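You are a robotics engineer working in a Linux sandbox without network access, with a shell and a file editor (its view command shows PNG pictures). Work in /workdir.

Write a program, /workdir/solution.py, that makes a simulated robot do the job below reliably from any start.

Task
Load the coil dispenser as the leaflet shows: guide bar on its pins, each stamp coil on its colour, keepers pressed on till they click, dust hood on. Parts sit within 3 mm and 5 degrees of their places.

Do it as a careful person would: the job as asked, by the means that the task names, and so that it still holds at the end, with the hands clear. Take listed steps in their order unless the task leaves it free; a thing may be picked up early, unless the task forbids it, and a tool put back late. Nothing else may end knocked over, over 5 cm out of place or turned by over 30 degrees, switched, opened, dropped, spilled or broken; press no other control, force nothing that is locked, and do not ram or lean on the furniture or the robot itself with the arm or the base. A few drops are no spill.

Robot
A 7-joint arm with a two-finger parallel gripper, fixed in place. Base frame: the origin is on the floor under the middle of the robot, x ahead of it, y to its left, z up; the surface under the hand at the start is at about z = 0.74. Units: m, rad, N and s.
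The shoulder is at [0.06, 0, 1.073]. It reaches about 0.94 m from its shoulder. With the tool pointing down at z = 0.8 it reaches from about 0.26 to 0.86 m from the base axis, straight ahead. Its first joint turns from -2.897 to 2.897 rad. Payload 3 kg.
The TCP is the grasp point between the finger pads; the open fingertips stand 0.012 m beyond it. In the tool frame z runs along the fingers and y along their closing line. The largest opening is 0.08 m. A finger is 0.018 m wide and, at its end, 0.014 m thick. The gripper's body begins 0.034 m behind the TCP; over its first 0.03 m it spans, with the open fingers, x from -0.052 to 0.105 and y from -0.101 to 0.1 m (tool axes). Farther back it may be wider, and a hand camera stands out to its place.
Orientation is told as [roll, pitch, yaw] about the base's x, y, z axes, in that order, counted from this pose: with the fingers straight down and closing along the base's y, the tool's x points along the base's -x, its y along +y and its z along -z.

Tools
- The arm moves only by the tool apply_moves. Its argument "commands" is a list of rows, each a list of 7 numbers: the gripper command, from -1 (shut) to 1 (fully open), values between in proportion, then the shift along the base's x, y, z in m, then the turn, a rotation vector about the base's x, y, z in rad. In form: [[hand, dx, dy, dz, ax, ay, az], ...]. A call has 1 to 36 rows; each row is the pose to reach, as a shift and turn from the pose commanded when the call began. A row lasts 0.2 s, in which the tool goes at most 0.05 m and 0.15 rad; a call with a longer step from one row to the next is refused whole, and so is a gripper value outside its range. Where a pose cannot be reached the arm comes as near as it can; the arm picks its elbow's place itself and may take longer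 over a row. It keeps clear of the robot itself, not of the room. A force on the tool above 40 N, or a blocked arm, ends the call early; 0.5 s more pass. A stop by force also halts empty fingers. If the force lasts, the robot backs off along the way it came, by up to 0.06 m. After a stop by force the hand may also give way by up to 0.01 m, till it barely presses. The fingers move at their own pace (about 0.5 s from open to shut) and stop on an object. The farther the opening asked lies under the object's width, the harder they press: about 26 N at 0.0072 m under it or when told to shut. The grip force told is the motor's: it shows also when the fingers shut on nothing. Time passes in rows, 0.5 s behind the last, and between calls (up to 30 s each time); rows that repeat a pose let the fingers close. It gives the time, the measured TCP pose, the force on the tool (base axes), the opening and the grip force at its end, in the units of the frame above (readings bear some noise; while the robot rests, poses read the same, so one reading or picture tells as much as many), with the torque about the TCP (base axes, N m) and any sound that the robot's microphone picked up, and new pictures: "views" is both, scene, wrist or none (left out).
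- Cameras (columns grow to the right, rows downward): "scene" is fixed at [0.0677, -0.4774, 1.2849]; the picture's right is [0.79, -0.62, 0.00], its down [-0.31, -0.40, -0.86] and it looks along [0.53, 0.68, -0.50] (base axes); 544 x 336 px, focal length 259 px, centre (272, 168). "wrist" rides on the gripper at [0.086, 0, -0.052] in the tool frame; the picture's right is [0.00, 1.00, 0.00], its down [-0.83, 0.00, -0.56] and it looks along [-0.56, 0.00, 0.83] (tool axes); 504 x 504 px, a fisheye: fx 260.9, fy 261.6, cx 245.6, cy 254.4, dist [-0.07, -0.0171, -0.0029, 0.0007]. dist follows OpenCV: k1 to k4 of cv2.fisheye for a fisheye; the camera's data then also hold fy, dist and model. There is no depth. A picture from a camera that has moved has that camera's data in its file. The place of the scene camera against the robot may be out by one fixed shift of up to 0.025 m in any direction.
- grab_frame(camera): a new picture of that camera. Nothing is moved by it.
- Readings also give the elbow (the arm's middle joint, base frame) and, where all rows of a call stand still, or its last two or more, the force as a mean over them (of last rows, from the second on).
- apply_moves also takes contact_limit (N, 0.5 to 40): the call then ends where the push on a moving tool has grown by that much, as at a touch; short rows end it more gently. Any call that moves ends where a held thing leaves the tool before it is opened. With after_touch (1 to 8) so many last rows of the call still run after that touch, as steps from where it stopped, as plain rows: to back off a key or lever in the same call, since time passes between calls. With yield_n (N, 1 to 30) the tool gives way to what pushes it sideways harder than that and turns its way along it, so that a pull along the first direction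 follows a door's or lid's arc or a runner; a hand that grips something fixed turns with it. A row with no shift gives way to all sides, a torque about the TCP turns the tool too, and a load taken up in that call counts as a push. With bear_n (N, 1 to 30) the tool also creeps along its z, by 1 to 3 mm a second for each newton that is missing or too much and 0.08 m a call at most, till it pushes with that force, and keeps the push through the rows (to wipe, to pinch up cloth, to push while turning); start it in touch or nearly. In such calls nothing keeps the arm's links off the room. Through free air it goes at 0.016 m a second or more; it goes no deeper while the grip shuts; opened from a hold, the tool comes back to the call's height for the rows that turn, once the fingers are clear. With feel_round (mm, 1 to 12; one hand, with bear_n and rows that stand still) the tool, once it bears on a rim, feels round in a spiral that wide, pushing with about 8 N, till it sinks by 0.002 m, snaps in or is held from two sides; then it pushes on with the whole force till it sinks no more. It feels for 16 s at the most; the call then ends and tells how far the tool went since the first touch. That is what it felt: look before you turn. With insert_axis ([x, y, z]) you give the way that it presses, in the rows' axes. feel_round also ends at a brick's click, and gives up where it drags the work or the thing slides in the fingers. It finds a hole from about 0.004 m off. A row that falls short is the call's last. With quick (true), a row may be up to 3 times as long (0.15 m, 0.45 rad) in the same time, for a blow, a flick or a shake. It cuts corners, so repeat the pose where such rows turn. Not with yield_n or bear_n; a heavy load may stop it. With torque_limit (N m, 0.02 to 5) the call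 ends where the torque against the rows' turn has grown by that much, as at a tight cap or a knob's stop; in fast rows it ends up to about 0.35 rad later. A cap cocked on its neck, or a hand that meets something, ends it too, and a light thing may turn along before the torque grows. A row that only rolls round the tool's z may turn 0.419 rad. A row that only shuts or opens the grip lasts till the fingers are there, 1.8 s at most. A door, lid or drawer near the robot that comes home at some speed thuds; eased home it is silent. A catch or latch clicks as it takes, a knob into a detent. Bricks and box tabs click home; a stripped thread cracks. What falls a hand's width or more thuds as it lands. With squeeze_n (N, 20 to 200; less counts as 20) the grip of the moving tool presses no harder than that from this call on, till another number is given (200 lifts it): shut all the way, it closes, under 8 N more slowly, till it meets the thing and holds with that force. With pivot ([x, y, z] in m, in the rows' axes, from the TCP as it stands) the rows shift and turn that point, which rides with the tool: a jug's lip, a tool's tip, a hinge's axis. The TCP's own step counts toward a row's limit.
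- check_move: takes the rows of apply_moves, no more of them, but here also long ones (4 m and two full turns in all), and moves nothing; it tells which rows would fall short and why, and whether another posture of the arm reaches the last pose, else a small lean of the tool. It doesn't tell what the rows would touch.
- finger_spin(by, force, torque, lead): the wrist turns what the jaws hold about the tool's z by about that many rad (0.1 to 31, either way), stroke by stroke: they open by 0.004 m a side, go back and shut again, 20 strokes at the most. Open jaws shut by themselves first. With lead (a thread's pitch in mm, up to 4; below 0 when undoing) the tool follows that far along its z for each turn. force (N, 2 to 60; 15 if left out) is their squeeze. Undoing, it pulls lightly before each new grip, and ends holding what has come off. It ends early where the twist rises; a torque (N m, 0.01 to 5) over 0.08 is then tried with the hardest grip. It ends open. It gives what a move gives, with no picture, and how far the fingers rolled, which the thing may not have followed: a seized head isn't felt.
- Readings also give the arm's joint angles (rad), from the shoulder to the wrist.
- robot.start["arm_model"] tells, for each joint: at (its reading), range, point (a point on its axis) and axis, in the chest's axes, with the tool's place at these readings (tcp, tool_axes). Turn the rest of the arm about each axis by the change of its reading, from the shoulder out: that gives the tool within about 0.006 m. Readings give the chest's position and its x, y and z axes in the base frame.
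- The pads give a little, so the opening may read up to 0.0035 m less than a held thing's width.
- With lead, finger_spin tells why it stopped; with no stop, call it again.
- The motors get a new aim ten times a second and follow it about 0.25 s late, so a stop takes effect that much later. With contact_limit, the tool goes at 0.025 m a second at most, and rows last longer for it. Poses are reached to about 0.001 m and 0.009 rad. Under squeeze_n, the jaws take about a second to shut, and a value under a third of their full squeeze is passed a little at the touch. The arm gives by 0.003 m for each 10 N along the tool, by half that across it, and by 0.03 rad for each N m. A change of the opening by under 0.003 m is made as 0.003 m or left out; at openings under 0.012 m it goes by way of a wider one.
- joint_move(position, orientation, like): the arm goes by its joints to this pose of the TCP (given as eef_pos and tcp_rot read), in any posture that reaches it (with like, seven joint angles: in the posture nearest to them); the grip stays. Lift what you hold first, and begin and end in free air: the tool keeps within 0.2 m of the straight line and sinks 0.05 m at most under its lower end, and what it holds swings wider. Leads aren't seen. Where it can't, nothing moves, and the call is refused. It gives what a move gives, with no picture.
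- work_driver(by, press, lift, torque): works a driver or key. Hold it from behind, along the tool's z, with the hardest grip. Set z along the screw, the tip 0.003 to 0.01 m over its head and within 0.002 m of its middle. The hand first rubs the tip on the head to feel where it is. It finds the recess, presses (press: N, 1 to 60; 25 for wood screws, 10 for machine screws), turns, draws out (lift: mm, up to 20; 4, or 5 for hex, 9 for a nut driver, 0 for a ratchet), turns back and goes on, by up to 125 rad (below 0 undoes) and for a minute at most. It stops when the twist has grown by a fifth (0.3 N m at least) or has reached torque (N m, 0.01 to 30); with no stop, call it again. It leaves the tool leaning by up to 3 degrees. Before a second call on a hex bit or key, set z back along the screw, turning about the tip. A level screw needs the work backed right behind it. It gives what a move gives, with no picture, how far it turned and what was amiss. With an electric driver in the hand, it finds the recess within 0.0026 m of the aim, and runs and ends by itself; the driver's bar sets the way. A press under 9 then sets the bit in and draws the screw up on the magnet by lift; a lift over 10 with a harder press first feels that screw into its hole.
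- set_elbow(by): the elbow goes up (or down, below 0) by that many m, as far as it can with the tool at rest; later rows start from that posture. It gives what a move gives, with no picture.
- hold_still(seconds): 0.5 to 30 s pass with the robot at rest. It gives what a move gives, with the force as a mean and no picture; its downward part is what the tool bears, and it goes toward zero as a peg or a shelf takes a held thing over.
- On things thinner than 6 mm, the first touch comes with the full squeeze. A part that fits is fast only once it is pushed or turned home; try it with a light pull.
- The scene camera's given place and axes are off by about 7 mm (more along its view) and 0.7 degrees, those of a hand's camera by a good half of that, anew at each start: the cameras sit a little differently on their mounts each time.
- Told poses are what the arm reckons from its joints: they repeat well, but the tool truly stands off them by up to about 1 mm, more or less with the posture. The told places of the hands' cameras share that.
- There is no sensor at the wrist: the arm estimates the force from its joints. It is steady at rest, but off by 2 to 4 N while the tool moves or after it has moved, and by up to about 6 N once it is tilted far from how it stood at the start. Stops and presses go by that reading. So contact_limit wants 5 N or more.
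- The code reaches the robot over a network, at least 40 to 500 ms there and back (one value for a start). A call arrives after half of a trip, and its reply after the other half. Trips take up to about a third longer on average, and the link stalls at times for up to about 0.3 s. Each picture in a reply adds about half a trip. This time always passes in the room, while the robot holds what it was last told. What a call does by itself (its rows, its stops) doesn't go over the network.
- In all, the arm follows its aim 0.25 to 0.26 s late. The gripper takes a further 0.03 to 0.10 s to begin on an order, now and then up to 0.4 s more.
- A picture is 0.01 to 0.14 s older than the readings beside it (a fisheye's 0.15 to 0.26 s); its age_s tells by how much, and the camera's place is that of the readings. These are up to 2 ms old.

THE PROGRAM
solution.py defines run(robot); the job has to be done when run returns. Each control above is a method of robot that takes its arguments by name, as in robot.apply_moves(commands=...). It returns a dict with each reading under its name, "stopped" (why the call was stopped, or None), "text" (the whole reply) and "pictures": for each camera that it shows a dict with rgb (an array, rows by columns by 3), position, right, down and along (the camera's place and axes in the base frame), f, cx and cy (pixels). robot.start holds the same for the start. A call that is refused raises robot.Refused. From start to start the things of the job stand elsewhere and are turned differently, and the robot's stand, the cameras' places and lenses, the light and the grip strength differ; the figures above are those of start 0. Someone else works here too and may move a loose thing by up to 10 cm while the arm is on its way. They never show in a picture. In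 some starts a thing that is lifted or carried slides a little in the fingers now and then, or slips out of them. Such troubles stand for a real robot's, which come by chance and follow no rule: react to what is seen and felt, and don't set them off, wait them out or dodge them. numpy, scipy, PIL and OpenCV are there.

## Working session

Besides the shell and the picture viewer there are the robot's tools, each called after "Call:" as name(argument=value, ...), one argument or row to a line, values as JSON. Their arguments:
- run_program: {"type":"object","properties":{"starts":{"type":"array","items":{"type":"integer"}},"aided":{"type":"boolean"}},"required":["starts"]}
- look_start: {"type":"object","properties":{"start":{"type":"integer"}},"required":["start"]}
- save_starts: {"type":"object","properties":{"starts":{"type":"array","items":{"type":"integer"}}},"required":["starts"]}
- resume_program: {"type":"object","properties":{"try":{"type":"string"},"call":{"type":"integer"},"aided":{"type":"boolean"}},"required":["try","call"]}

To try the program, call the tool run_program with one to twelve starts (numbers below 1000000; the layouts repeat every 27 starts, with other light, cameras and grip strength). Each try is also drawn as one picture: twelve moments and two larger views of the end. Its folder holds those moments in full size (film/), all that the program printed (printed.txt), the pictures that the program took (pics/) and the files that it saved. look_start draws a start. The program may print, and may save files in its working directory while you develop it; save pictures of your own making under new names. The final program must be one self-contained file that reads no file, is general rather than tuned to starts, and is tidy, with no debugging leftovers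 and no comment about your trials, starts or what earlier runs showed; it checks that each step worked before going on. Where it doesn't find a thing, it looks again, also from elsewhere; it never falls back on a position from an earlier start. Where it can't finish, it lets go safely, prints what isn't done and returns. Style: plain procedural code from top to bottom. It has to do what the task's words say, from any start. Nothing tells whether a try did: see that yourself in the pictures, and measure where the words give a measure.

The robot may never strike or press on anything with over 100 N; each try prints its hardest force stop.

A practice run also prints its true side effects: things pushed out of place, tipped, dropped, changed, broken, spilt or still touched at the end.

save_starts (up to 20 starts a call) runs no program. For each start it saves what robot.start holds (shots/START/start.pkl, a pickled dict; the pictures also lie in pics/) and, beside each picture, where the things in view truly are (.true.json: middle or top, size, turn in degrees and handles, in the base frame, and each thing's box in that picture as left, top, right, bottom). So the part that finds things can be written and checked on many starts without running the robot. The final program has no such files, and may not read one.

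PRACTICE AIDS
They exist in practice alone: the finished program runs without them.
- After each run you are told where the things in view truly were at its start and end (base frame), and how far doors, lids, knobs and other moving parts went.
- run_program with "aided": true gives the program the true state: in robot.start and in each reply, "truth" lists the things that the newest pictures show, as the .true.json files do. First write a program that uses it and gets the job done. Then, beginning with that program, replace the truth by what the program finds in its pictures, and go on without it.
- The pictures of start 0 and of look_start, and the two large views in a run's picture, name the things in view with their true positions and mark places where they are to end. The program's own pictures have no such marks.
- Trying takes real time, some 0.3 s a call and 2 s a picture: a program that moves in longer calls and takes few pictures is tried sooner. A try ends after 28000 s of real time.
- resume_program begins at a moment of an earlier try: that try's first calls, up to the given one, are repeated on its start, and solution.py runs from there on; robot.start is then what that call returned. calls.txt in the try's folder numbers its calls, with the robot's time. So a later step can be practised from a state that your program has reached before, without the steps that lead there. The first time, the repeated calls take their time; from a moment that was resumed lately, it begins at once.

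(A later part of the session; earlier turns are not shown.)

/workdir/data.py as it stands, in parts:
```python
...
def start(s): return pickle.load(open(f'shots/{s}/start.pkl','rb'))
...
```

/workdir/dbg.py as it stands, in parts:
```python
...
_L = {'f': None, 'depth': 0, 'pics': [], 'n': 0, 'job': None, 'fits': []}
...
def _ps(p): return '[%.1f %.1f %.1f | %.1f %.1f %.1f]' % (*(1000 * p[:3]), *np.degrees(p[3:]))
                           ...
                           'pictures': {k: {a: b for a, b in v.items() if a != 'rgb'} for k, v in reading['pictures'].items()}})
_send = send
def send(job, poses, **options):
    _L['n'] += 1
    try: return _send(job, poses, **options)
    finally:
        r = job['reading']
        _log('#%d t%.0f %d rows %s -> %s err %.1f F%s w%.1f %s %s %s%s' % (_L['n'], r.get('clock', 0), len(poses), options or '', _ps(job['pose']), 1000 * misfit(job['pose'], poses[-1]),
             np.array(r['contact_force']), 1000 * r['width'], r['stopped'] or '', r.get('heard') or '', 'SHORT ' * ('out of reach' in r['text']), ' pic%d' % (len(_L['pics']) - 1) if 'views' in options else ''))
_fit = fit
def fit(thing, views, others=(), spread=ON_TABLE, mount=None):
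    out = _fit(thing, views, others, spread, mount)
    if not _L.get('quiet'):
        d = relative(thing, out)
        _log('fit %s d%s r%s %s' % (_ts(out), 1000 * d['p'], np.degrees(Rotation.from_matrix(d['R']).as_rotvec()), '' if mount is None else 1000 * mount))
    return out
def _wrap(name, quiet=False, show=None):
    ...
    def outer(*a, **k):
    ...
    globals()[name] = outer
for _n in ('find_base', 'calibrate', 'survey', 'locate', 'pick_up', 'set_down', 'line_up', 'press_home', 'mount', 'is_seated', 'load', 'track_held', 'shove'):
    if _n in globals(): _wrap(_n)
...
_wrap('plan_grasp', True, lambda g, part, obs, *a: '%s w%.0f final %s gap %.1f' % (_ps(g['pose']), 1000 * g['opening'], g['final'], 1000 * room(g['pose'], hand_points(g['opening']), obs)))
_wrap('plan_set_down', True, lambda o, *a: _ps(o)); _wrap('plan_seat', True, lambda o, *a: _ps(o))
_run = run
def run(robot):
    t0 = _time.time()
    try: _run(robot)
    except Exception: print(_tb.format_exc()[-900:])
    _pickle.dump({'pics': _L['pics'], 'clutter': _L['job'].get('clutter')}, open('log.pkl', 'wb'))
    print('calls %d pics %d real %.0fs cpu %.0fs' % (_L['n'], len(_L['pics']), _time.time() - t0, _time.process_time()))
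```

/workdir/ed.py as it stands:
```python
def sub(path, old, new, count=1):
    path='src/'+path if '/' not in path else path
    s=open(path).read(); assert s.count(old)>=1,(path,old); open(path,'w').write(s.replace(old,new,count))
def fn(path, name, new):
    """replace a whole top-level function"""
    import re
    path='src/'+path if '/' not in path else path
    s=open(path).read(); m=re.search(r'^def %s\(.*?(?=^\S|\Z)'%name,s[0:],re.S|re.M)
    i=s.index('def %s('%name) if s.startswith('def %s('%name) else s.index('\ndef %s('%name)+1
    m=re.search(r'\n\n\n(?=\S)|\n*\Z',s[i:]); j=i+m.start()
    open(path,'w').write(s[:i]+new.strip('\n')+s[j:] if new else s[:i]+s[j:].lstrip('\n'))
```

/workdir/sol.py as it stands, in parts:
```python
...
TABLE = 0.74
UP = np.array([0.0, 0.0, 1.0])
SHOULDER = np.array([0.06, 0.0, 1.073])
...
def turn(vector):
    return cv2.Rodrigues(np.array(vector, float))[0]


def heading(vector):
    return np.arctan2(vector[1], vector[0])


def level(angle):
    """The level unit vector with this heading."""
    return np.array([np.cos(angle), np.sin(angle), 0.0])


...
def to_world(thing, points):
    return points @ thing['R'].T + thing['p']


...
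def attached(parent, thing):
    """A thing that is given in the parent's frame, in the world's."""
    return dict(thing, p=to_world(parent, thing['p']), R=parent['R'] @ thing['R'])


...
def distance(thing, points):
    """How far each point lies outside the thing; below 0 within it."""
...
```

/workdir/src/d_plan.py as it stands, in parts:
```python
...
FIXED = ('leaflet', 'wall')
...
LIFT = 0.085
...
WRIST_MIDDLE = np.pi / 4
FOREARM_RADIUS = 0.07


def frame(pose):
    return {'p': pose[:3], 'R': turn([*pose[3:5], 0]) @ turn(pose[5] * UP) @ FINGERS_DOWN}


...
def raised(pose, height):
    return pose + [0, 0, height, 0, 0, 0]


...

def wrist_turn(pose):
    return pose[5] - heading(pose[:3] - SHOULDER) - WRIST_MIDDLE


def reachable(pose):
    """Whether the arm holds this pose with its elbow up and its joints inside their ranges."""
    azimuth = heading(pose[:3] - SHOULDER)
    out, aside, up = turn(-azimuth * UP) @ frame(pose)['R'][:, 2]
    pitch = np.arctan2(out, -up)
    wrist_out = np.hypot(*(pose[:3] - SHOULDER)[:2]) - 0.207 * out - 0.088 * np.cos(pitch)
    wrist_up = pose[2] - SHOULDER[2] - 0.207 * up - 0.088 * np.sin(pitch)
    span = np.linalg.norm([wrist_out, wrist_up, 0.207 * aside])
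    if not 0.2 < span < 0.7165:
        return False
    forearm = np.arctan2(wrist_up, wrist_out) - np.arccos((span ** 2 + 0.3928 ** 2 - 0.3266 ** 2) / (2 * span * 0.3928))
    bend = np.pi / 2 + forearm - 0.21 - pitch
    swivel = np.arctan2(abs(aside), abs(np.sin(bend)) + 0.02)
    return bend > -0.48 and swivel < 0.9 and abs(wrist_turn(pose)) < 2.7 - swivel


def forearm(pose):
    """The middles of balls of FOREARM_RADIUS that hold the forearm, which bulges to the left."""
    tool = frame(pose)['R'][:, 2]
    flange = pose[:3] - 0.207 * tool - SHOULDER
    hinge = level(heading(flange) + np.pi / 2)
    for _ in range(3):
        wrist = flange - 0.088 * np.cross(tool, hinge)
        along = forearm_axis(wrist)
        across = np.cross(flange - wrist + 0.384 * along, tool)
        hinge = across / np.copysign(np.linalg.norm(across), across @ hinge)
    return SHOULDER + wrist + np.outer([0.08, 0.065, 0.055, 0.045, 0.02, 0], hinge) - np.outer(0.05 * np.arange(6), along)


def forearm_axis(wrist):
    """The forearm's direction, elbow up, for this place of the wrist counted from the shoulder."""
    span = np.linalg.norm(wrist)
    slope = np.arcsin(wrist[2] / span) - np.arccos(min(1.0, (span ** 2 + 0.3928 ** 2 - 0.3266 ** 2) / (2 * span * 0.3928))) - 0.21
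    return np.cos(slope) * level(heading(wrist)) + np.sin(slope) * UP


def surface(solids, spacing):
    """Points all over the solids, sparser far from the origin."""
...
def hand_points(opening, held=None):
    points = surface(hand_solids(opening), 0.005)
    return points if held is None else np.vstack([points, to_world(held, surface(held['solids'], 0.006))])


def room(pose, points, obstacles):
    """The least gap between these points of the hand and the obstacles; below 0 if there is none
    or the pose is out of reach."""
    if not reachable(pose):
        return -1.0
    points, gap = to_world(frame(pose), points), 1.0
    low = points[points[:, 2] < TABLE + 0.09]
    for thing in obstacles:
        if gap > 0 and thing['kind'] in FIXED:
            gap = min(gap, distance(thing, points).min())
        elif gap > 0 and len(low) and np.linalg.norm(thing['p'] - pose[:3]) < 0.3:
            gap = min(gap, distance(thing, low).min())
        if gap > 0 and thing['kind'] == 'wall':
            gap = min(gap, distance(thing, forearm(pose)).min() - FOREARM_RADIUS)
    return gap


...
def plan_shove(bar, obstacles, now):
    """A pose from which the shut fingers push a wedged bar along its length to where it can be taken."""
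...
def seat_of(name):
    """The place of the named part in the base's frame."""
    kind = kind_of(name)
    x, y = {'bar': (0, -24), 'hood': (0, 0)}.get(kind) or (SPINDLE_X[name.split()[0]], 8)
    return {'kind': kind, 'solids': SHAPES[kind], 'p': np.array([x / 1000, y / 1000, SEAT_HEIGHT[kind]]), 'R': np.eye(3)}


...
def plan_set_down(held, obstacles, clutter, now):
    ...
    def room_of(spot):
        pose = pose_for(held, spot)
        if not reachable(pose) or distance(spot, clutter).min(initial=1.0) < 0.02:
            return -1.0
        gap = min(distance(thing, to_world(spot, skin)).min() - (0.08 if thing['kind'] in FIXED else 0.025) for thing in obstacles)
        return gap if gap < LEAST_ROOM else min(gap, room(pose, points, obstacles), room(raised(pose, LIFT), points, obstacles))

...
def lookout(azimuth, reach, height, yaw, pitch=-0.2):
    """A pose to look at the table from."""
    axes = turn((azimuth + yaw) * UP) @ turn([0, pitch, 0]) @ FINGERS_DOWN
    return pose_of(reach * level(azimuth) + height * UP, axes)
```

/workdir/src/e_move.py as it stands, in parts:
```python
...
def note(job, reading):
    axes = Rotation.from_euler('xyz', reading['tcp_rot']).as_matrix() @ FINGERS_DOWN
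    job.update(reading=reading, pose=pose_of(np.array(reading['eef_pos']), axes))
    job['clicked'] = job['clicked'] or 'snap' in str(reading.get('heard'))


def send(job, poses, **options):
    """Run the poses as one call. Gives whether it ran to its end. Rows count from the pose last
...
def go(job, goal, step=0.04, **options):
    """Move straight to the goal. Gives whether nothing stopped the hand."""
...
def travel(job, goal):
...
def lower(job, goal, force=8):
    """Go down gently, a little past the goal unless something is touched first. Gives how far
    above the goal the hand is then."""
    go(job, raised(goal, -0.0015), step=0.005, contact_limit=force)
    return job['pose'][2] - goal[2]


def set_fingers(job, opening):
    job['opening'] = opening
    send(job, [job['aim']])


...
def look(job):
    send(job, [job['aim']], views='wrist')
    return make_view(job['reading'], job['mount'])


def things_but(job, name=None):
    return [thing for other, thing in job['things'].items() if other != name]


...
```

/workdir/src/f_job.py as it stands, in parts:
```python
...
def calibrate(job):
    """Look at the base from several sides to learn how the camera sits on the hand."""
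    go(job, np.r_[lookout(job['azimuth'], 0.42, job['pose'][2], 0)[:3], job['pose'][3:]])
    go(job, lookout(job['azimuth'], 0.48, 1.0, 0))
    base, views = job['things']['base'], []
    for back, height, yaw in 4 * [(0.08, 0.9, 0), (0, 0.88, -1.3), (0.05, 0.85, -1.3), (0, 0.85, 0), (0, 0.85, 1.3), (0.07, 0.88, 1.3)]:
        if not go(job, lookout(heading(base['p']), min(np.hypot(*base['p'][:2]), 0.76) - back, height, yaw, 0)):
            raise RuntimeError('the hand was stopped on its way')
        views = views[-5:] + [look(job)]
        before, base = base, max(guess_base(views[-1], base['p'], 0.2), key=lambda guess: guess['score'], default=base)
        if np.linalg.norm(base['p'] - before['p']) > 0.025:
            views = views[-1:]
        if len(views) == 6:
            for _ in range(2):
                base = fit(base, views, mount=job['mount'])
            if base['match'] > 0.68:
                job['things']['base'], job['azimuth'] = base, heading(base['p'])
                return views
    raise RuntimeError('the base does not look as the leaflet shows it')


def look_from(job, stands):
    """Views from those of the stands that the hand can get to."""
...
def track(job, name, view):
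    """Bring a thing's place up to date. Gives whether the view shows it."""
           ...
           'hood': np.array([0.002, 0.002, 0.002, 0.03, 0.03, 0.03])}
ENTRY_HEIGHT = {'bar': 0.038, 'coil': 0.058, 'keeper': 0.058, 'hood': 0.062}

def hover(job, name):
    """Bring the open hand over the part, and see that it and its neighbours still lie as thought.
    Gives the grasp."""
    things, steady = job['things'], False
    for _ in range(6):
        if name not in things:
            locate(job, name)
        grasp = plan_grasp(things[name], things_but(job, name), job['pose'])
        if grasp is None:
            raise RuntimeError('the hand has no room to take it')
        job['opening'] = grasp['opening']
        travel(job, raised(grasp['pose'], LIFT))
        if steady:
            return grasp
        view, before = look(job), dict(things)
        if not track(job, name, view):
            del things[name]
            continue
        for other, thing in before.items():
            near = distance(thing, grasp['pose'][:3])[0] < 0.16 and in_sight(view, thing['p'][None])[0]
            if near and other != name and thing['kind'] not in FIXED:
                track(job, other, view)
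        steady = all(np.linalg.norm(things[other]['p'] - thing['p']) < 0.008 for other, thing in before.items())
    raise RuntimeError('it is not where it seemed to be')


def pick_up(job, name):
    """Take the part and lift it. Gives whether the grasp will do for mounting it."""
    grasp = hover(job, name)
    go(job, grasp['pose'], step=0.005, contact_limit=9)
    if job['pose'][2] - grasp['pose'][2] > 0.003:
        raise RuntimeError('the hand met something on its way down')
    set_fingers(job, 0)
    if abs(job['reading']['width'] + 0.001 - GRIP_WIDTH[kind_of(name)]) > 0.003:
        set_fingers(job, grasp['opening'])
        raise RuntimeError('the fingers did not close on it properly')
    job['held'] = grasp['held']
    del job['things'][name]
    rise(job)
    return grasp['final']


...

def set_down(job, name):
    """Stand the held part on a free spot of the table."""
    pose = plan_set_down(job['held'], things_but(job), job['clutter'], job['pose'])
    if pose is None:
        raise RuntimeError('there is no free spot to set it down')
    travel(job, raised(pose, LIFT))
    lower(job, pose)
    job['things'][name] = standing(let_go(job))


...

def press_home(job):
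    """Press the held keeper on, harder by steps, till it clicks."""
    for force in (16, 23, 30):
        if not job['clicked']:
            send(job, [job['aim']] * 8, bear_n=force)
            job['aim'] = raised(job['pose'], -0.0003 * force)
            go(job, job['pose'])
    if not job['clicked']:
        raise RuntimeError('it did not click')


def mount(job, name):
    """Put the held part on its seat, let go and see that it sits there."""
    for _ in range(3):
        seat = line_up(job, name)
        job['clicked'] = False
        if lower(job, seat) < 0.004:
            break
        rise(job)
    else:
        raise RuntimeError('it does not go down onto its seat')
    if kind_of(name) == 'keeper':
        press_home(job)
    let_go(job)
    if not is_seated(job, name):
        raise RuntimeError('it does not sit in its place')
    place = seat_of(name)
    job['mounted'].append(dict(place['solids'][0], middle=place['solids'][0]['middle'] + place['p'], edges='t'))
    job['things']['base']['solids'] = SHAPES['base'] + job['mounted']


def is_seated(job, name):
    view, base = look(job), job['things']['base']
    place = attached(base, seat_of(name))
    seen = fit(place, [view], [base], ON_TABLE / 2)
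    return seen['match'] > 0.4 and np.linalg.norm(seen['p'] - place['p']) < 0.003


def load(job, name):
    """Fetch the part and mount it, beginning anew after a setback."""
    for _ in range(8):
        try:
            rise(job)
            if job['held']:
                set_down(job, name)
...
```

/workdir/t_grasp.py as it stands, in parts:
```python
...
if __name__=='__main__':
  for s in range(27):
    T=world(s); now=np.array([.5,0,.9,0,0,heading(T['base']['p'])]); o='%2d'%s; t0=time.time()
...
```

```bash
cd /workdir && python - <<'EOF'
from ed import *
fn('d_plan.py','reachable','''
def reach_to_spare(pose):
    """How much farther the arm could stretch at this pose, with its elbow up; below 0 if a joint
    would leave its range."""
    azimuth = heading(pose[:3] - SHOULDER)
    out, aside, up = turn(-azimuth * UP) @ frame(pose)['R'][:, 2]
    pitch = np.arctan2(out, -up)
    wrist_out = np.hypot(*(pose[:3] - SHOULDER)[:2]) - 0.207 * out - 0.088 * np.cos(pitch)
    wrist_up = pose[2] - SHOULDER[2] - 0.207 * up - 0.088 * np.sin(pitch)
    wrist = np.array([wrist_out, 0.207 * aside, wrist_up])
    bend = np.arccos(-forearm_axis(wrist)[2]) - pitch
    swivel = np.arctan2(abs(aside), abs(np.sin(bend)) + 0.02)
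    in_range = bend > -0.48 and swivel < 0.9 and abs(pose[5] - azimuth - WRIST_MIDDLE) < 2.7 - swivel
    return UPPER_ARM + FOREARM - np.linalg.norm(wrist) if in_range else -1.0
''')
fn('d_plan.py','wrist_turn','')
fn('d_plan.py','forearm_axis','''
def forearm_axis(wrist):
    """The forearm's direction, elbow up, for this place of the wrist counted from the shoulder."""
    span = np.linalg.norm(wrist)
    opening = np.arccos(min(1.0, (span ** 2 + FOREARM ** 2 - UPPER_ARM ** 2) / (2 * span * FOREARM)))
    slope = np.arcsin(wrist[2] / span) - opening - 0.21
    return np.cos(slope) * level(heading(wrist)) + np.sin(slope) * UP
''')
sub('d_plan.py',"FOREARM_RADIUS = 0.07\n","UPPER_ARM, FOREARM, FOREARM_RADIUS = 0.3266, 0.3928, 0.07\n")
fn('d_plan.py','room','''
def room(pose, points, obstacles):
    """The least gap between these points of the hand and the obstacles, or less near the end of
    the arm's reach; below 0 if there is none."""
    points, gap = to_world(frame(pose), points), 2.5 * reach_to_spare(pose)
    low = points[points[:, 2] < TABLE + 0.09]
    for thing in obstacles:
        if gap > 0 and thing['kind'] in FIXED:
            gap = min(gap, distance(thing, points).min())
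        elif gap > 0 and len(low) and np.linalg.norm(thing['p'] - pose[:3]) < 0.3:
            gap = min(gap, distance(thing, low).min())
        if gap > 0 and thing['kind'] == 'wall':
            gap = min(gap, distance(thing, forearm(pose)).min() - FOREARM_RADIUS)
    return gap
''')
sub('d_plan.py',"if not reachable(pose) or distance(spot, clutter)","if reach_to_spare(pose) < 0.02 or distance(spot, clutter)")

fn('e_move.py','rise','''
def untwist_arm(job):
    """Bring the elbow back over the arm if it has wandered, a little to the side away from the wall."""
    if abs(job['reading']['joint angles'][2] - 0.2) > 0.35:
        travel(job, lookout(job['azimuth'], 0.52, 0.97, 0, 0))
        job['aim'] = job['pose']
        note(job, job['robot'].joint_move(position=job['reading']['eef_pos'], orientation=job['reading']['tcp_rot'],
                                          like=[job['azimuth'] - 0.2, 0, 0.2, 2.35, 0, 0.8, 0]))


def rise(job):
    """Go straight up till the hand and its load are above all the parts."""
    lowest = to_world(frame(job['pose']), hand_points(job['reading']['width'], job['held']))[:, 2].min()
    if lowest < TABLE + LIFT - 0.005 and not go(job, raised(job['aim'], TABLE + LIFT - lowest), step=0.025):
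        raise RuntimeError('the hand was stopped on its way up')
''')
sub('e_move.py',"def set_fingers(job, opening):",'''def bear_down(job, force, **options):
    """Push down with this force, then ease off."""
    send(job, [job['aim']] * 8, bear_n=force, **options)
    job['aim'] = raised(job['pose'], -0.0003 * abs(job['reading']['contact_force'][2]))
    go(job, job['pose'])


def set_fingers(job, opening):''')
fn('f_job.py','press_home','''
def press_home(job):
    """Press the held keeper on, harder by steps, till it clicks."""
    for force in (16, 23, 30):
        if not job['clicked']:
            bear_down(job, force)
    if not job['clicked']:
        raise RuntimeError('it did not click')
''')
sub('f_job.py',"""    go(job, lookout(job['azimuth'], 0.48, 1.0, 0))
""","""    go(job, lookout(job['azimuth'], 0.48, 1.0, 0))
    untwist_arm(job)
""")
sub('f_job.py',"""        if grasp is None:
            raise RuntimeError('the hand has no room to take it')""","""        if name == 'bar' and (grasp is None or grasp['gap'] < 0.0035):
            grasp = plan_shove(things[name], things_but(job, name), job['pose']) or grasp
        if grasp is None:
            raise RuntimeError('the hand has no room to take it')""")
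sub('f_job.py',"""    set_fingers(job, 0)
""","""    if 'end' in grasp:
        go(job, grasp['end'], step=0.005, contact_limit=10)
        job['things'][name]['p'] = grasp['left at']
        go(job, job['aim'] + 0.03 * (grasp['pose'] - grasp['end']))
        return False
    set_fingers(job, 0)
""")
sub('f_job.py',"""        if lower(job, seat) < 0.004:
            break
""","""        if lower(job, seat) > 0.004:
            bear_down(job, 10, feel_round=4)
        if job['pose'][2] - seat[2] < 0.004:
            break
""")
sub('f_job.py',"""                set_down(job, name)
            if pick_up""","""                set_down(job, name)
            untwist_arm(job)
            if pick_up""")
fn('f_job.py','is_seated','''
def is_seated(job, name):
    """Look whether the part sits in its place: from where the hand is, and if need be from elsewhere."""
    for yaw in (None, 0.8, -0.8):
        base = job['things']['base']
        views = [look(job)] if yaw is None else look_from(job, [(heading(base['p']) - job['azimuth'], np.hypot(*base['p'][:2]) - 0.03, 0.89, yaw, 0)])
        if views and track(job, 'base', views[0]):
            place = attached(job['things']['base'], seat_of(name))
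            seen = fit(place, views, [job['things']['base']], ON_SEAT)
            if seen['match'] > 0.4 and np.linalg.norm(seen['p'] - place['p']) < 0.003:
                return True
    return False
''')
sub('f_job.py',"ENTRY_HEIGHT =","ON_SEAT = np.array([0.002, 0.002, 0.001, 0.005, 0.005, 0.02])\nENTRY_HEIGHT =")

# debug log: joints and true forearm gap
sub('/workdir/dbg.py',"""' pic%d' % (len(_L['pics']) - 1) if 'views' in options else ''))""","""(' pic%d' % (len(_L['pics']) - 1) if 'views' in options else '') + _arm(job) + (' ' + r['text'][-200:].replace('\\n', ' ') if 'feel_round' in options else '')))""")
sub('/workdir/dbg.py',"_send = send",'''def _arm(job):
    AM = _L['am']; q = job['reading']['joint angles']
    P = np.array(AM['point']); A = np.array(AM['axis'])
    for j in range(7):
        R = turn(A[j] * (q[j] - AM['at'][j])); P[j+1:] = (P[j+1:] - P[j]) @ R.T + P[j]; A[j+1:] = A[j+1:] @ R.T
    o = ' q3 %.2f q5 %.2f' % (q[2], q[4])
    if 'wall' in job['things']:
        C = P[5] + [0, 0, 1.0728] + np.outer([0.08, 0.065, 0.055, 0.045, 0.02, 0], A[5]) - np.outer(0.05 * np.arange(6), A[4])
        g = distance(job['things']['wall'], C).min() - 0.055
        if g < 0.06: o += ' SILL %.0f (model %.0f)' % (1000 * g, 1000 * (distance(job['things']['wall'], forearm(job['pose'])).min() - 0.055))
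    return o
_send = send''')
sub('/workdir/dbg.py',"    t0 = _time.time()\n","    t0 = _time.time(); _L['am'] = robot.start['arm_model']\n")
sub('/workdir/dbg.py',"'track_held', 'shove'","'track_held', 'untwist_arm'")
sub('/workdir/dbg.py',"r['stopped'] or ''","(r['stopped'] or '')[:70]")
sub('/workdir/dbg.py',"_wrap('plan_set_down'","_wrap('plan_shove', True, lambda o, *a: _ps(o['pose']) + _ps(o['end'])); _wrap('plan_set_down'")
EOF
./build.sh dbg; sed -i 's/for s in range(27):/for s in map(int,sys.argv[1:]) if sys.argv[1:] else range(27):/' t_grasp.py; OMP_NUM_THREADS=1 python t_grasp.py 1 4 7 9 11 19 20; python - <<'EOF'
import pickle
print({tuple(pickle.load(open(f'shots/{s}/start.pkl','rb'))['chest position']) for s in range(27)})
EOF
```

```text
 1 |30 s29 |15 r0 p44 |14 |56 |16 |30 |24 |99 2.4s
 4 |23 s29 |40 |16 r0 p35 |60 |15 w60 |17 |46 |99 2.5s
 7 |SHOVE58,9 |4 r-0 p10 s68 |28 |89 |53 |4 r-0 p40 w80 |15 |42 |75 19.2s
 9 |20 s29 |48 |20 |14 |16 r-0 p35 |68 |16 |57 1.8s
11 |5 r0 p0 s71 |14 w80 |40 |49 |18 r-0 p35 |28 |39 w80 |99 9.3s
19 |SHOVE-none |4 w80 s29 |15 |36 |21 |26 r-0 p28 |23 |8 r-0 p40 w80 |99 35.6s
20 |12 s-29 |55 |21 r0 p44 w60 |43 |46 |29 |54 |72 3.6s
{(0.0, 0.0, 1.073), (-0.0002, -0.0001, 1.073), (0.0, 0.0001, 1.0732), (-0.0001, -0.0, 1.0729), (0.0002, -0.0001, 1.0731), (-0.0001, -0.0001, 1.073), (0.0, 0.0, 1.0729), (-0.0001, 0.0001, 1.0732), (0.0, -0.0001, 1.0729), (0.0001, 0.0, 1.073), (-0.0, -0.0, 1.0728), (0.0001, -0.0002, 1.0728), (-0.0001, -0.0002, 1.073), (-0.0001, 0.0001, 1.0731), (0.0002, 0.0001, 1.0731), (-0.0, 0.0001, 1.073), (-0.0001, -0.0, 1.0731), (-0.0, -0.0, 1.0731), (-0.0001, 0.0, 1.073), (-0.0001, 0.0001, 1.0729), (-0.0, 0.0002, 1.0732)}
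```

Call:
run_program(
  starts=[55,58,60,61,70,73],
)

```text
start 55: the program ran to its end; ended at 378 s after 184 calls; force stops 0; side effects: none; picture: runs/017_start55/film.png
truly, at the start (base frame, m): coil dispenser base middle [0.464, 0.348, 0.766], turned -133.0 degrees; guide bar middle [0.679, 0.4, 0.745], turned 179.0 degrees; dust hood middle [0.693, 0.233, 0.774], turned 39.0 degrees; red stamp coil middle [0.403, 0.726, 0.752], turned 97.0 degrees; blue stamp coil middle [0.378, 0.401, 0.752], turned -144.0 degrees; green stamp coil middle [0.417, 0.546, 0.752], turned -56.0 degrees; coil keeper middle [0.619, 0.482, 0.746], turned -136.0 degrees; coil keeper middle [0.441, 0.64, 0.746], turned 12.0 degrees; coil keeper middle [0.502, 0.651, 0.746], turned -44.0 degrees
truly, at the end (base frame, m): coil dispenser base middle [0.464, 0.348, 0.766], turned -133.0 degrees; guide bar middle [0.447, 0.365, 0.763], turned -133.0 degrees; dust hood middle [0.464, 0.349, 0.786], turned 47.0 degrees; red stamp coil middle [0.509, 0.385, 0.771], turned 93.0 degrees; blue stamp coil middle [0.47, 0.343, 0.771], turned -130.0 degrees; green stamp coil middle [0.431, 0.3, 0.771], turned -55.0 degrees; coil keeper middle [0.431, 0.3, 0.789], turned -134.0 degrees; coil keeper middle [0.51, 0.385, 0.789], turned 15.0 degrees; coil keeper middle [0.47, 0.343, 0.789], turned -41.0 degrees
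red coil: the fingers did not close on it properly
The dispenser is loaded.
calls 180 pics 47 real 342s cpu 66s

start 58: the program ran to its end; ended at 165 s after 62 calls; force stops 0; side effects: cd coil blue is still touched; picture: runs/017_start58/film.png
truly, at the start (base frame, m): coil dispenser base middle [0.502, 0.317, 0.766], turned -167.0 degrees; guide bar middle [0.629, 0.461, 0.745], turned -42.0 degrees; dust hood middle [0.722, 0.248, 0.774], turned 15.0 degrees; red stamp coil middle [0.504, 0.558, 0.752], turned 149.0 degrees; blue stamp coil middle [0.46, 0.779, 0.752], turned 175.0 degrees; green stamp coil middle [0.367, 0.469, 0.752], turned -121.0 degrees; coil keeper middle [0.677, 0.506, 0.746], turned 37.0 degrees; coil keeper middle [0.437, 0.579, 0.746], turned -128.0 degrees; star type middle [0.803, 0.124, 0.752], turned -41.0 degrees; letter r type middle [0.849, 0.078, 0.752], turned 133.0 degrees
truly, at the end (base frame, m): coil dispenser base middle [0.502, 0.317, 0.766], turned -167.0 degrees; guide bar middle [0.496, 0.34, 0.763], turned 13.0 degrees; dust hood middle [0.722, 0.248, 0.774], turned 15.0 degrees; red stamp coil middle [0.56, 0.322, 0.771], turned 147.0 degrees; blue stamp coil middle [0.46, 0.779, 0.838], turned 175.0 degrees; green stamp coil middle [0.367, 0.469, 0.752], turned -121.0 degrees; dispenser leaflet middle [0.788, 0.604, 0.873], turned -45.0 degrees; slop pail middle [0.753, 1.043, 0.842], turned -135.0 degrees
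blue coil: there is no free way for the hand
blue coil: there is no free way for the hand
blue coil: there is no free way for the hand
blue coil: there is no free way for the hand
blue coil: there is no free way for the hand
blue coil: there is no free way for the hand
blue coil: there is no free way for the hand
Stopped: the blue coil could not be mounted.
Not mounted: blue coil, green coil, red keeper, blue keeper, green keeper, hood
calls 61 pics 21 real 204s cpu 55s

start 60: the program ran to its end; ended at 370 s after 127 calls; force stops 0; side effects: cd coil red is still touched; picture: runs/017_start60/film.png
truly, at the start (base frame, m): coil dispenser base middle [0.684, 0.009, 0.766], turned -100.0 degrees; guide bar middle [0.788, 0.01, 0.745], turned -86.0 degrees; dust hood middle [0.663, -0.196, 0.774], turned 149.0 degrees; red stamp coil middle [0.694, 0.368, 0.752], turned 23.0 degrees; blue stamp coil middle [0.862, 0.327, 0.752], turned -149.0 degrees; green stamp coil middle [0.569, 0.259, 0.752], turned 106.0 degrees; coil keeper middle [0.7, 0.171, 0.746], turned 79.0 degrees; coil keeper middle [0.531, 0.164, 0.746], turned 71.0 degrees; coil keeper middle [0.725, 0.255, 0.746], turned 40.0 degrees
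truly, at the end (base frame, m): coil dispenser base middle [0.684, 0.009, 0.766], turned -100.0 degrees; guide bar middle [0.661, 0.014, 0.763], turned 80.0 degrees; dust hood middle [0.663, -0.196, 0.774], turned 149.0 degrees; red stamp coil middle [0.614, 0.343, 0.837], turned 52.0 degrees; blue stamp coil middle [0.862, 0.327, 0.752], turned -149.0 degrees; green stamp coil middle [0.569, 0.259, 0.752], turned 106.0 degrees; coil keeper middle [0.7, 0.171, 0.746], turned 79.0 degrees; coil keeper middle [0.531, 0.164, 0.746], turned 71.0 degrees; coil keeper middle [0.725, 0.255, 0.746], turned 40.0 degrees; dispenser leaflet middle [0.934, 0.02, 0.873], turned -90.0 degrees
red coil: it slipped out of the fingers
red coil: it slipped out of the fingers
Stopped: the red coil could not be mounted.
Not mounted: red coil, blue coil, green coil, red keeper, blue keeper, green keeper, hood
calls 125 pics 27 real 466s cpu 185s

start 61: the program ran to its end; ended at 649 s after 279 calls; force stops 0; side effects: tf t was pushed out of place; picture: runs/017_start61/film.png
truly, at the start (base frame, m): coil dispenser base middle [0.654, -0.095, 0.766], turned -94.0 degrees; guide bar middle [0.753, -0.061, 0.745], turned -107.0 degrees; dust hood middle [0.613, -0.285, 0.774], turned -165.0 degrees; red stamp coil middle [0.759, 0.092, 0.752], turned 155.0 degrees; blue stamp coil middle [0.501, 0.105, 0.752], turned -49.0 degrees; green stamp coil middle [0.478, -0.068, 0.752], turned 109.0 degrees; coil keeper middle [0.916, 0.219, 0.746], turned -100.0 degrees; coil keeper middle [0.565, -0.135, 0.746], turned -143.0 degrees; coil keeper middle [0.697, 0.179, 0.746], turned 43.0 degrees; star type middle [0.605, -0.43, 0.752], turned -86.0 degrees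; letter r type middle [0.605, -0.495, 0.752], turned 88.0 degrees; letter l type middle [0.665, -0.43, 0.752], turned 88.0 degrees
truly, at the end (base frame, m): coil dispenser base middle [0.654, -0.095, 0.766], turned -94.0 degrees; guide bar middle [0.631, -0.093, 0.763], turned -94.0 degrees; dust hood middle [0.613, -0.285, 0.774], turned -165.0 degrees; red stamp coil middle [0.665, -0.038, 0.771], turned 71.0 degrees; blue stamp coil middle [0.662, -0.095, 0.771], turned -133.0 degrees; green stamp coil middle [0.658, -0.153, 0.771], turned 109.0 degrees; coil keeper middle [0.627, 0.081, 0.746], turned 16.0 degrees; coil keeper middle [0.666, -0.037, 0.789], turned 158.0 degrees; coil keeper middle [0.662, -0.095, 0.789], turned 39.0 degrees; star type middle [0.672, -0.553, 0.752], turned -80.0 degrees; figure seven type middle [0.665, -0.495, 0.752], turned 90.0 degrees; letter r type middle [0.605, -0.495, 0.752], turned 88.0 degrees; letter y type middle [0.785, -0.495, 0.752], turned 87.0 degrees; figure nine type middle [0.725, -0.43, 0.752], turned -85.0 degrees; type holder middle [0.675, -0.71, 0.751], turned -90.0 degrees; figure four type middle [0.785, -0.43, 0.752], turned -95.0 degrees
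truly, parts that move: desk lamp switch slides from 0 (shut) to 2 (open) mm: -0 at the start, -0 to -0 on the way, -0 at the end
green keeper: it slipped out of the fingers
green keeper: it does not go down onto its seat
green keeper: the fingers did not close on it properly
green keeper: the fingers did not close on it properly
green keeper: the fingers did not close on it properly
green keeper: the fingers did not close on it properly
green keeper: the fingers did not close on it properly
Stopped: the green keeper could not be mounted.
Not mounted: green keeper, hood
calls 274 pics 85 real 595s cpu 157s

start 70: the program ran to its end; ended at 341 s after 116 calls; force stops 0; side effects: cd keeper1 is still touched; picture: runs/017_start70/film.png
truly, at the start (base frame, m): coil dispenser base middle [0.54, 0.481, 0.766], turned -48.0 degrees; guide bar middle [0.587, 0.556, 0.745], turned 133.0 degrees; dust hood middle [0.579, 0.258, 0.774], turned -129.0 degrees; red stamp coil middle [0.443, 0.388, 0.752], turned -121.0 degrees; blue stamp coil middle [0.309, 0.671, 0.752], turned 108.0 degrees; green stamp coil middle [0.289, 0.452, 0.752], turned -108.0 degrees; coil keeper middle [0.461, 0.665, 0.746], turned -4.0 degrees; coil keeper middle [0.488, 0.77, 0.746], turned -156.0 degrees; coil keeper middle [0.41, 0.457, 0.746], turned -66.0 degrees
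truly, at the end (base frame, m): coil dispenser base middle [0.54, 0.481, 0.766], turned -48.0 degrees; guide bar middle [0.522, 0.465, 0.763], turned 132.0 degrees; dust hood middle [0.579, 0.258, 0.774], turned -129.0 degrees; red stamp coil middle [0.507, 0.529, 0.771], turned -119.0 degrees; blue stamp coil middle [0.545, 0.487, 0.771], turned 99.0 degrees; green stamp coil middle [0.584, 0.444, 0.771], turned -111.0 degrees; coil keeper middle [0.461, 0.665, 0.746], turned -4.0 degrees; coil keeper middle [0.497, 0.757, 0.831], turned -155.0 degrees; coil keeper middle [0.41, 0.457, 0.746], turned -66.0 degrees; dispenser leaflet middle [0.743, 0.59, 0.873], turned -44.0 degrees; desk lamp cord middle [0.84, 0.862, 0.768]; slop pail middle [0.682, 1.114, 0.842], turned -135.0 degrees
truly, parts that move: desk lamp switch slides from 0 (shut) to 2 (open) mm: -0 at the start, -0 to -0 on the way, -0 at the end
red keeper: there is no free way for the hand
red keeper: there is no free way for the hand
red keeper: there is no free way for the hand
red keeper: there is no free way for the hand
red keeper: there is no free way for the hand
red keeper: there is no free way for the hand
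red keeper: there is no free way for the hand
Stopped: the red keeper could not be mounted.
Not mounted: red keeper, blue keeper, green keeper, hood
calls 114 pics 33 real 448s cpu 184s

start 73: the program ran to its end; ended at 457 s after 165 calls; force stops 0; side effects: cd keeper2 is still touched; picture: runs/017_start73/film.png
truly, at the start (base frame, m): coil dispenser base middle [0.433, 0.494, 0.766], turned 32.0 degrees; guide bar middle [0.594, 0.558, 0.745], turned 129.0 degrees; dust hood middle [0.664, 0.231, 0.774], turned -127.0 degrees; red stamp coil middle [0.552, 0.316, 0.752], turned 175.0 degrees; blue stamp coil middle [0.33, 0.602, 0.752], turned 134.0 degrees; green stamp coil middle [0.67, 0.431, 0.752], turned 174.0 degrees; coil keeper middle [0.416, 0.765, 0.746], turned -86.0 degrees; coil keeper middle [0.464, 0.678, 0.746], turned -17.0 degrees; coil keeper middle [0.304, 0.747, 0.746], turned -8.0 degrees
truly, at the end (base frame, m): coil dispenser base middle [0.433, 0.494, 0.766], turned 32.0 degrees; guide bar middle [0.446, 0.474, 0.763], turned -148.0 degrees; dust hood middle [0.664, 0.231, 0.774], turned -127.0 degrees; red stamp coil middle [0.38, 0.471, 0.771], turned -173.0 degrees; blue stamp coil middle [0.429, 0.502, 0.771], turned 136.0 degrees; green stamp coil middle [0.478, 0.532, 0.771], turned 176.0 degrees; coil keeper middle [0.464, 0.678, 0.746], turned -17.0 degrees; coil keeper middle [0.313, 0.696, 0.83], turned -17.0 degrees; dispenser leaflet middle [0.718, 0.635, 0.873], turned -48.0 degrees
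red keeper: it slipped out of the fingers
Stopped: the red keeper could not be mounted.
Not mounted: red keeper, blue keeper, green keeper, hood
calls 163 pics 37 real 409s cpu 118s
```

```bash
cd /workdir && cat > lg.sh <<'EOF'
#!/bin/bash
# lg.sh run pattern before after
grep -n -m${5:-1} -B${3:-6} -A${4:-6} -- "$2" runs/$1/log.txt | sed 's/stopped in row [0-9]*: //; s/the force on the tool changed by as much as was a.\{0,4\}/TOUCH/; s/  */ /g; s/{.contact_limit.: /c/; s/{.views.: .wrist.}//' | cut -c1-${W:-190}
EOF
chmod +x lg.sh; ./lg.sh 017_start55 'did not close' 12 14; echo; ./lg.sh 017_start58 'no free way' 16 2; echo; ./lg.sh 017_start70 'no free way' 14 2
```

```text
85- pick_up red coil
86- plan_grasp : [399.5 720.6 762.0 | 38.1 -22.0 240.0] w53 final False gap 14.8 (6.1s)
87- #44 t131 20 rows -> [405.4 552.3 897.6 | 22.2 -13.1 156.3] err 0.7 F[ 0.6 -1.5 -2.6] w53.0 q3 0.30 q5 -0.50
88- #45 t135 14 rows -> [400.1 720.0 847.3 | 38.2 -22.0 240.0] err 0.9 F[-0.2 0. -2.6] w53.0 q3 -0.04 q5 -1.17
89- #46 t136 1 rows  -> [399.7 719.9 846.9 | 38.1 -22.0 240.0] err 0.6 F[-0.2 -0.1 -2.4] w53.0 pic16 q3 -0.04 q5 -1.17
90- fit coil (402.6 726.4 740.0) yaw 0.8 m0.83 n64 s0.25 d[ 0.7 1.6 -0. ] r[-0. -0. 0.8] 
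91- fit keeper (501.7 650.6 740.0) yaw 0.0 m0.84 n49 s0.35 d[ 0.3 -0.2 -0. ] r[ 0. 0. -0.] 
92- plan_grasp : [400.3 722.1 762.0 | 38.4 -21.5 240.8] w53 final False gap 14.8 (3.3s)
93- #47 t140 1 rows -> [400.0 722.0 847.3 | 38.5 -21.3 240.9] err 0.4 F[-0.3 -0.4 -2.9] w53.0 q3 -0.01 q5 -1.16
94- #48 t145 18 rows c9} -> [400.2 722.2 762.4 | 38.6 -21.4 240.9] err 0.4 F[-0.5 -0.8 -2.3] w53.0 q3 -0.23 q5 -1.19
95- #49 t146 1 rows -> [400.2 722.1 761.8 | 38.6 -21.4 240.9] err 0.4 F[-0.4 -0.8 -2.6] w0.0 q3 -0.23 q5 -1.19
96- #50 t147 1 rows -> [400.2 722.1 761.7 | 38.6 -21.4 240.9] err 0.4 F[-0.4 -0.8 -2.6] w52.8 q3 -0.23 q5 -1.19
97: !! RuntimeError('the fingers did not close on it properly')
98- #51 t149 4 rows -> [400.2 722.1 839.4 | 38.4 -21.5 240.8] err 0.8 F[ 0.4 -0.1 -2.2] w52.8 q3 -0.02 q5 -1.19
99- untwist_arm 
100- pick_up red coil
101- plan_grasp : [400.3 722.1 762.0 | 38.4 -21.5 240.8] w53 final False gap 14.8 (3.6s)
102- #52 t154 1 rows -> [400.6 722.4 846.7 | 38.5 -21.3 240.9] err 0.6 F[-0.8 -0.6 -3.2] w52.8 q3 0.00 q5 -1.18
103- #53 t154 1 rows  -> [400.5 722.6 847.1 | 38.6 -21.4 240.9] err 0.5 F[-0.9 -0.6 -3.1] w52.8 pic17 q3 0.00 q5 -1.18
104- fit coil (403.8 726.2 740.0) yaw 0.4 m0.08 n70 s0.25 d[ 1.2 -0.1 0. ] r[-0. 0. -0.3] 
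105- find red coil: coil (489.2 743.8 739.9) yaw -0.0 m0.86 n87 s0.37 (0.2s)
106- fit keeper (501.6 650.8 740.0) yaw 0.0 m0.91 n43 s0.35 d[-0.1 0.2 -0. ] r[ 0. 0. -0.] 
107- plan_grasp : [487.4 741.1 763.2 | 22.9 -16.1 235.0] w53 final False gap 20.5 (1.1s)
108- #54 t158 3 rows -> [404.0 620.1 860.2 | 28.8 -16.1 240.7] err 0.5 F[-0.5 -0.1 -1.8] w52.8 q3 0.28 q5 -1.06
109- #55 t160 4 rows -> [487.5 741.4 849.7 | 22.7 -15.9 235.1] err 1.6 F[-0.1 0. -2.2] w52.8 q3 0.50 q5 -0.77
110- #56 t162 1 rows -> [487.3 741.2 848.0 | 22.7 -15.9 235.0] err 0.4 F[-0.6 -0.9 -1.9] w52.8 q3 0.49 q5 -0.77
111- #57 t163 1 rows  -> [487.4 741.2 848.3 | 22.7 -15.9 235.0] err 0.3 F[-0.6 -0.8 -1.8] w52.8 pic18 q3 0.49 q5 -0.77

115- fit coil (558.3 321.6 759.1) yaw -166.9 m0.85 n81 s0.00 d[1.6 0.3 1.1] r[0.1 0.1 0. ] 
116-load blue coil
117- untwist_arm 
118- pick_up blue coil
119- plan_grasp : [457.2 771.8 762.4 | 32.8 -22.9 235.0] w53 final False gap 14.1 (2.8s)
120- #55 t148 20 rows -> [502.3 572.2 843.1 | 18.0 -12.2 136.8] err 1.0 F[ 0.8 -1.1 0.5] w53.1 q3 0.52 q5 -0.79
121- #56 t152 16 rows -> [457.7 771.9 847.4 | 32.8 -22.8 235.2] err 0.6 F[ 0.9 -0.6 3.6] w53.1 q3 0.56 q5 -1.20
122- #57 t154 1 rows  -> [457.4 771.9 847.2 | 32.9 -22.7 235.1] err 0.3 F[ 1.6 -1. 3.3] w53.1 pic20 q3 0.56 q5 -1.20
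123- fit coil (460.2 778.5 740.0) yaw -4.2 m0.87 n70 s0.17 d[ 0.4 3. -0. ] r[ 0. -0. -4.2] 
124- plan_grasp : [458.0 774.5 762.4 | 34.9 -19.5 240.8] w53 final False gap 15.9 (1.7s)
125- #58 t157 2 rows -> [458.0 774.2 846.9 | 34.8 -19.5 240.6] err 0.6 F[ 2. -1.7 3. ] w53.1 q3 0.63 q5 -1.16
126- #59 t161 17 rows c9} -> [457.8 774.5 762.2 | 34.8 -19.5 240.6] err 0.4 F[ 0.7 -0.5 1.4] w53.1 q3 0.59 q5 -1.15
127- #60 t163 1 rows -> [457.9 774.5 762.1 | 34.8 -19.5 240.6] err 0.3 F[-0.1 -0.8 1.3] w43.2 q3 0.59 q5 -1.15
128- #61 t165 4 rows -> [457.3 774.5 847.7 | 34.8 -19.5 240.6] err 0.7 F[ 0.6 0. -0.3] w43.2 q3 0.61 q5 -1.14
129- set_down blue coil
130- plan_set_down : [337.8 615.7 762.4 | 35.8 -17.9 243.5] (0.2s)
131: !! RuntimeError('there is no free way for the hand')
132- set_down blue coil
133- plan_set_down : [337.8 615.7 762.4 | 35.8 -17.9 243.5] (0.2s)

256- #107 t324 20 rows -> [540.0 594.5 839.1 | 11.3 -15.5 80.4] err 1.0 F[ 0.3 -0.6 0.3] w60.1 q3 0.18 q5 -0.45
257- #108 t329 20 rows -> [496.4 745.8 842.0 | 22.3 -31.9 208.5] err 0.5 F[ 2.1 0.1 -0.1] w60.1 q3 0.28 q5 -1.05
258- #109 t330 1 rows -> [495.1 753.2 842.5 | 22.8 -32.7 214.9] err 0.9 F[0.4 0.1 1.1] w60.1 q3 0.28 q5 -1.07
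259- #110 t331 1 rows  -> [494.7 753.4 842.5 | 22.8 -32.6 214.9] err 0.3 F[ 0.4 -0.2 1. ] w60.1 pic32 q3 0.28 q5 -1.07
260- fit keeper (488.9 768.7 740.0) yaw 0.0 m0.86 n47 s0.33 d[-0.9 0.6 -0. ] r[-0. 0. -0.] 
261- fit keeper (461.6 664.6 740.0) yaw 0.0 m0.00 n14 s0.31 d[-1. 0. 0.] r[-0. 0. 0.] 
262- find green keeper: None (0.0s)
263- plan_grasp : [493.5 754.3 757.5 | 22.9 -32.8 215.0] w60 final False gap 14.9 (2.6s)
264- #111 t334 1 rows -> [493.7 754.0 842.6 | 22.8 -32.6 214.9] err 0.4 F[0.6 0. 1.1] w60.1 q3 0.28 q5 -1.07
265- #112 t338 18 rows c9} -> [493.2 754.7 757.3 | 23.0 -33.2 214.9] err 0.7 F[0.5 0.5 0.8] w60.1 q3 0.24 q5 -1.06
266- #113 t340 1 rows -> [493.6 754.6 757.7 | 23.0 -33.2 214.9] err 0.5 F[0.6 0.2 0.4] w20.9 q3 0.24 q5 -1.06
267- #114 t341 4 rows -> [494.0 754.0 841.8 | 22.9 -33.1 214.9] err 0.9 F[-0.5 0.3 0.5] w20.9 q3 0.26 q5 -1.06
268- set_down red keeper
269- plan_set_down : [381.8 560.0 757.5 | 22.9 -32.8 214.9] (0.2s)
270: !! RuntimeError('there is no free way for the hand')
271- set_down red keeper
272- plan_set_down : [381.8 560.0 757.5 | 22.9 -32.8 214.9] (0.1s)
```

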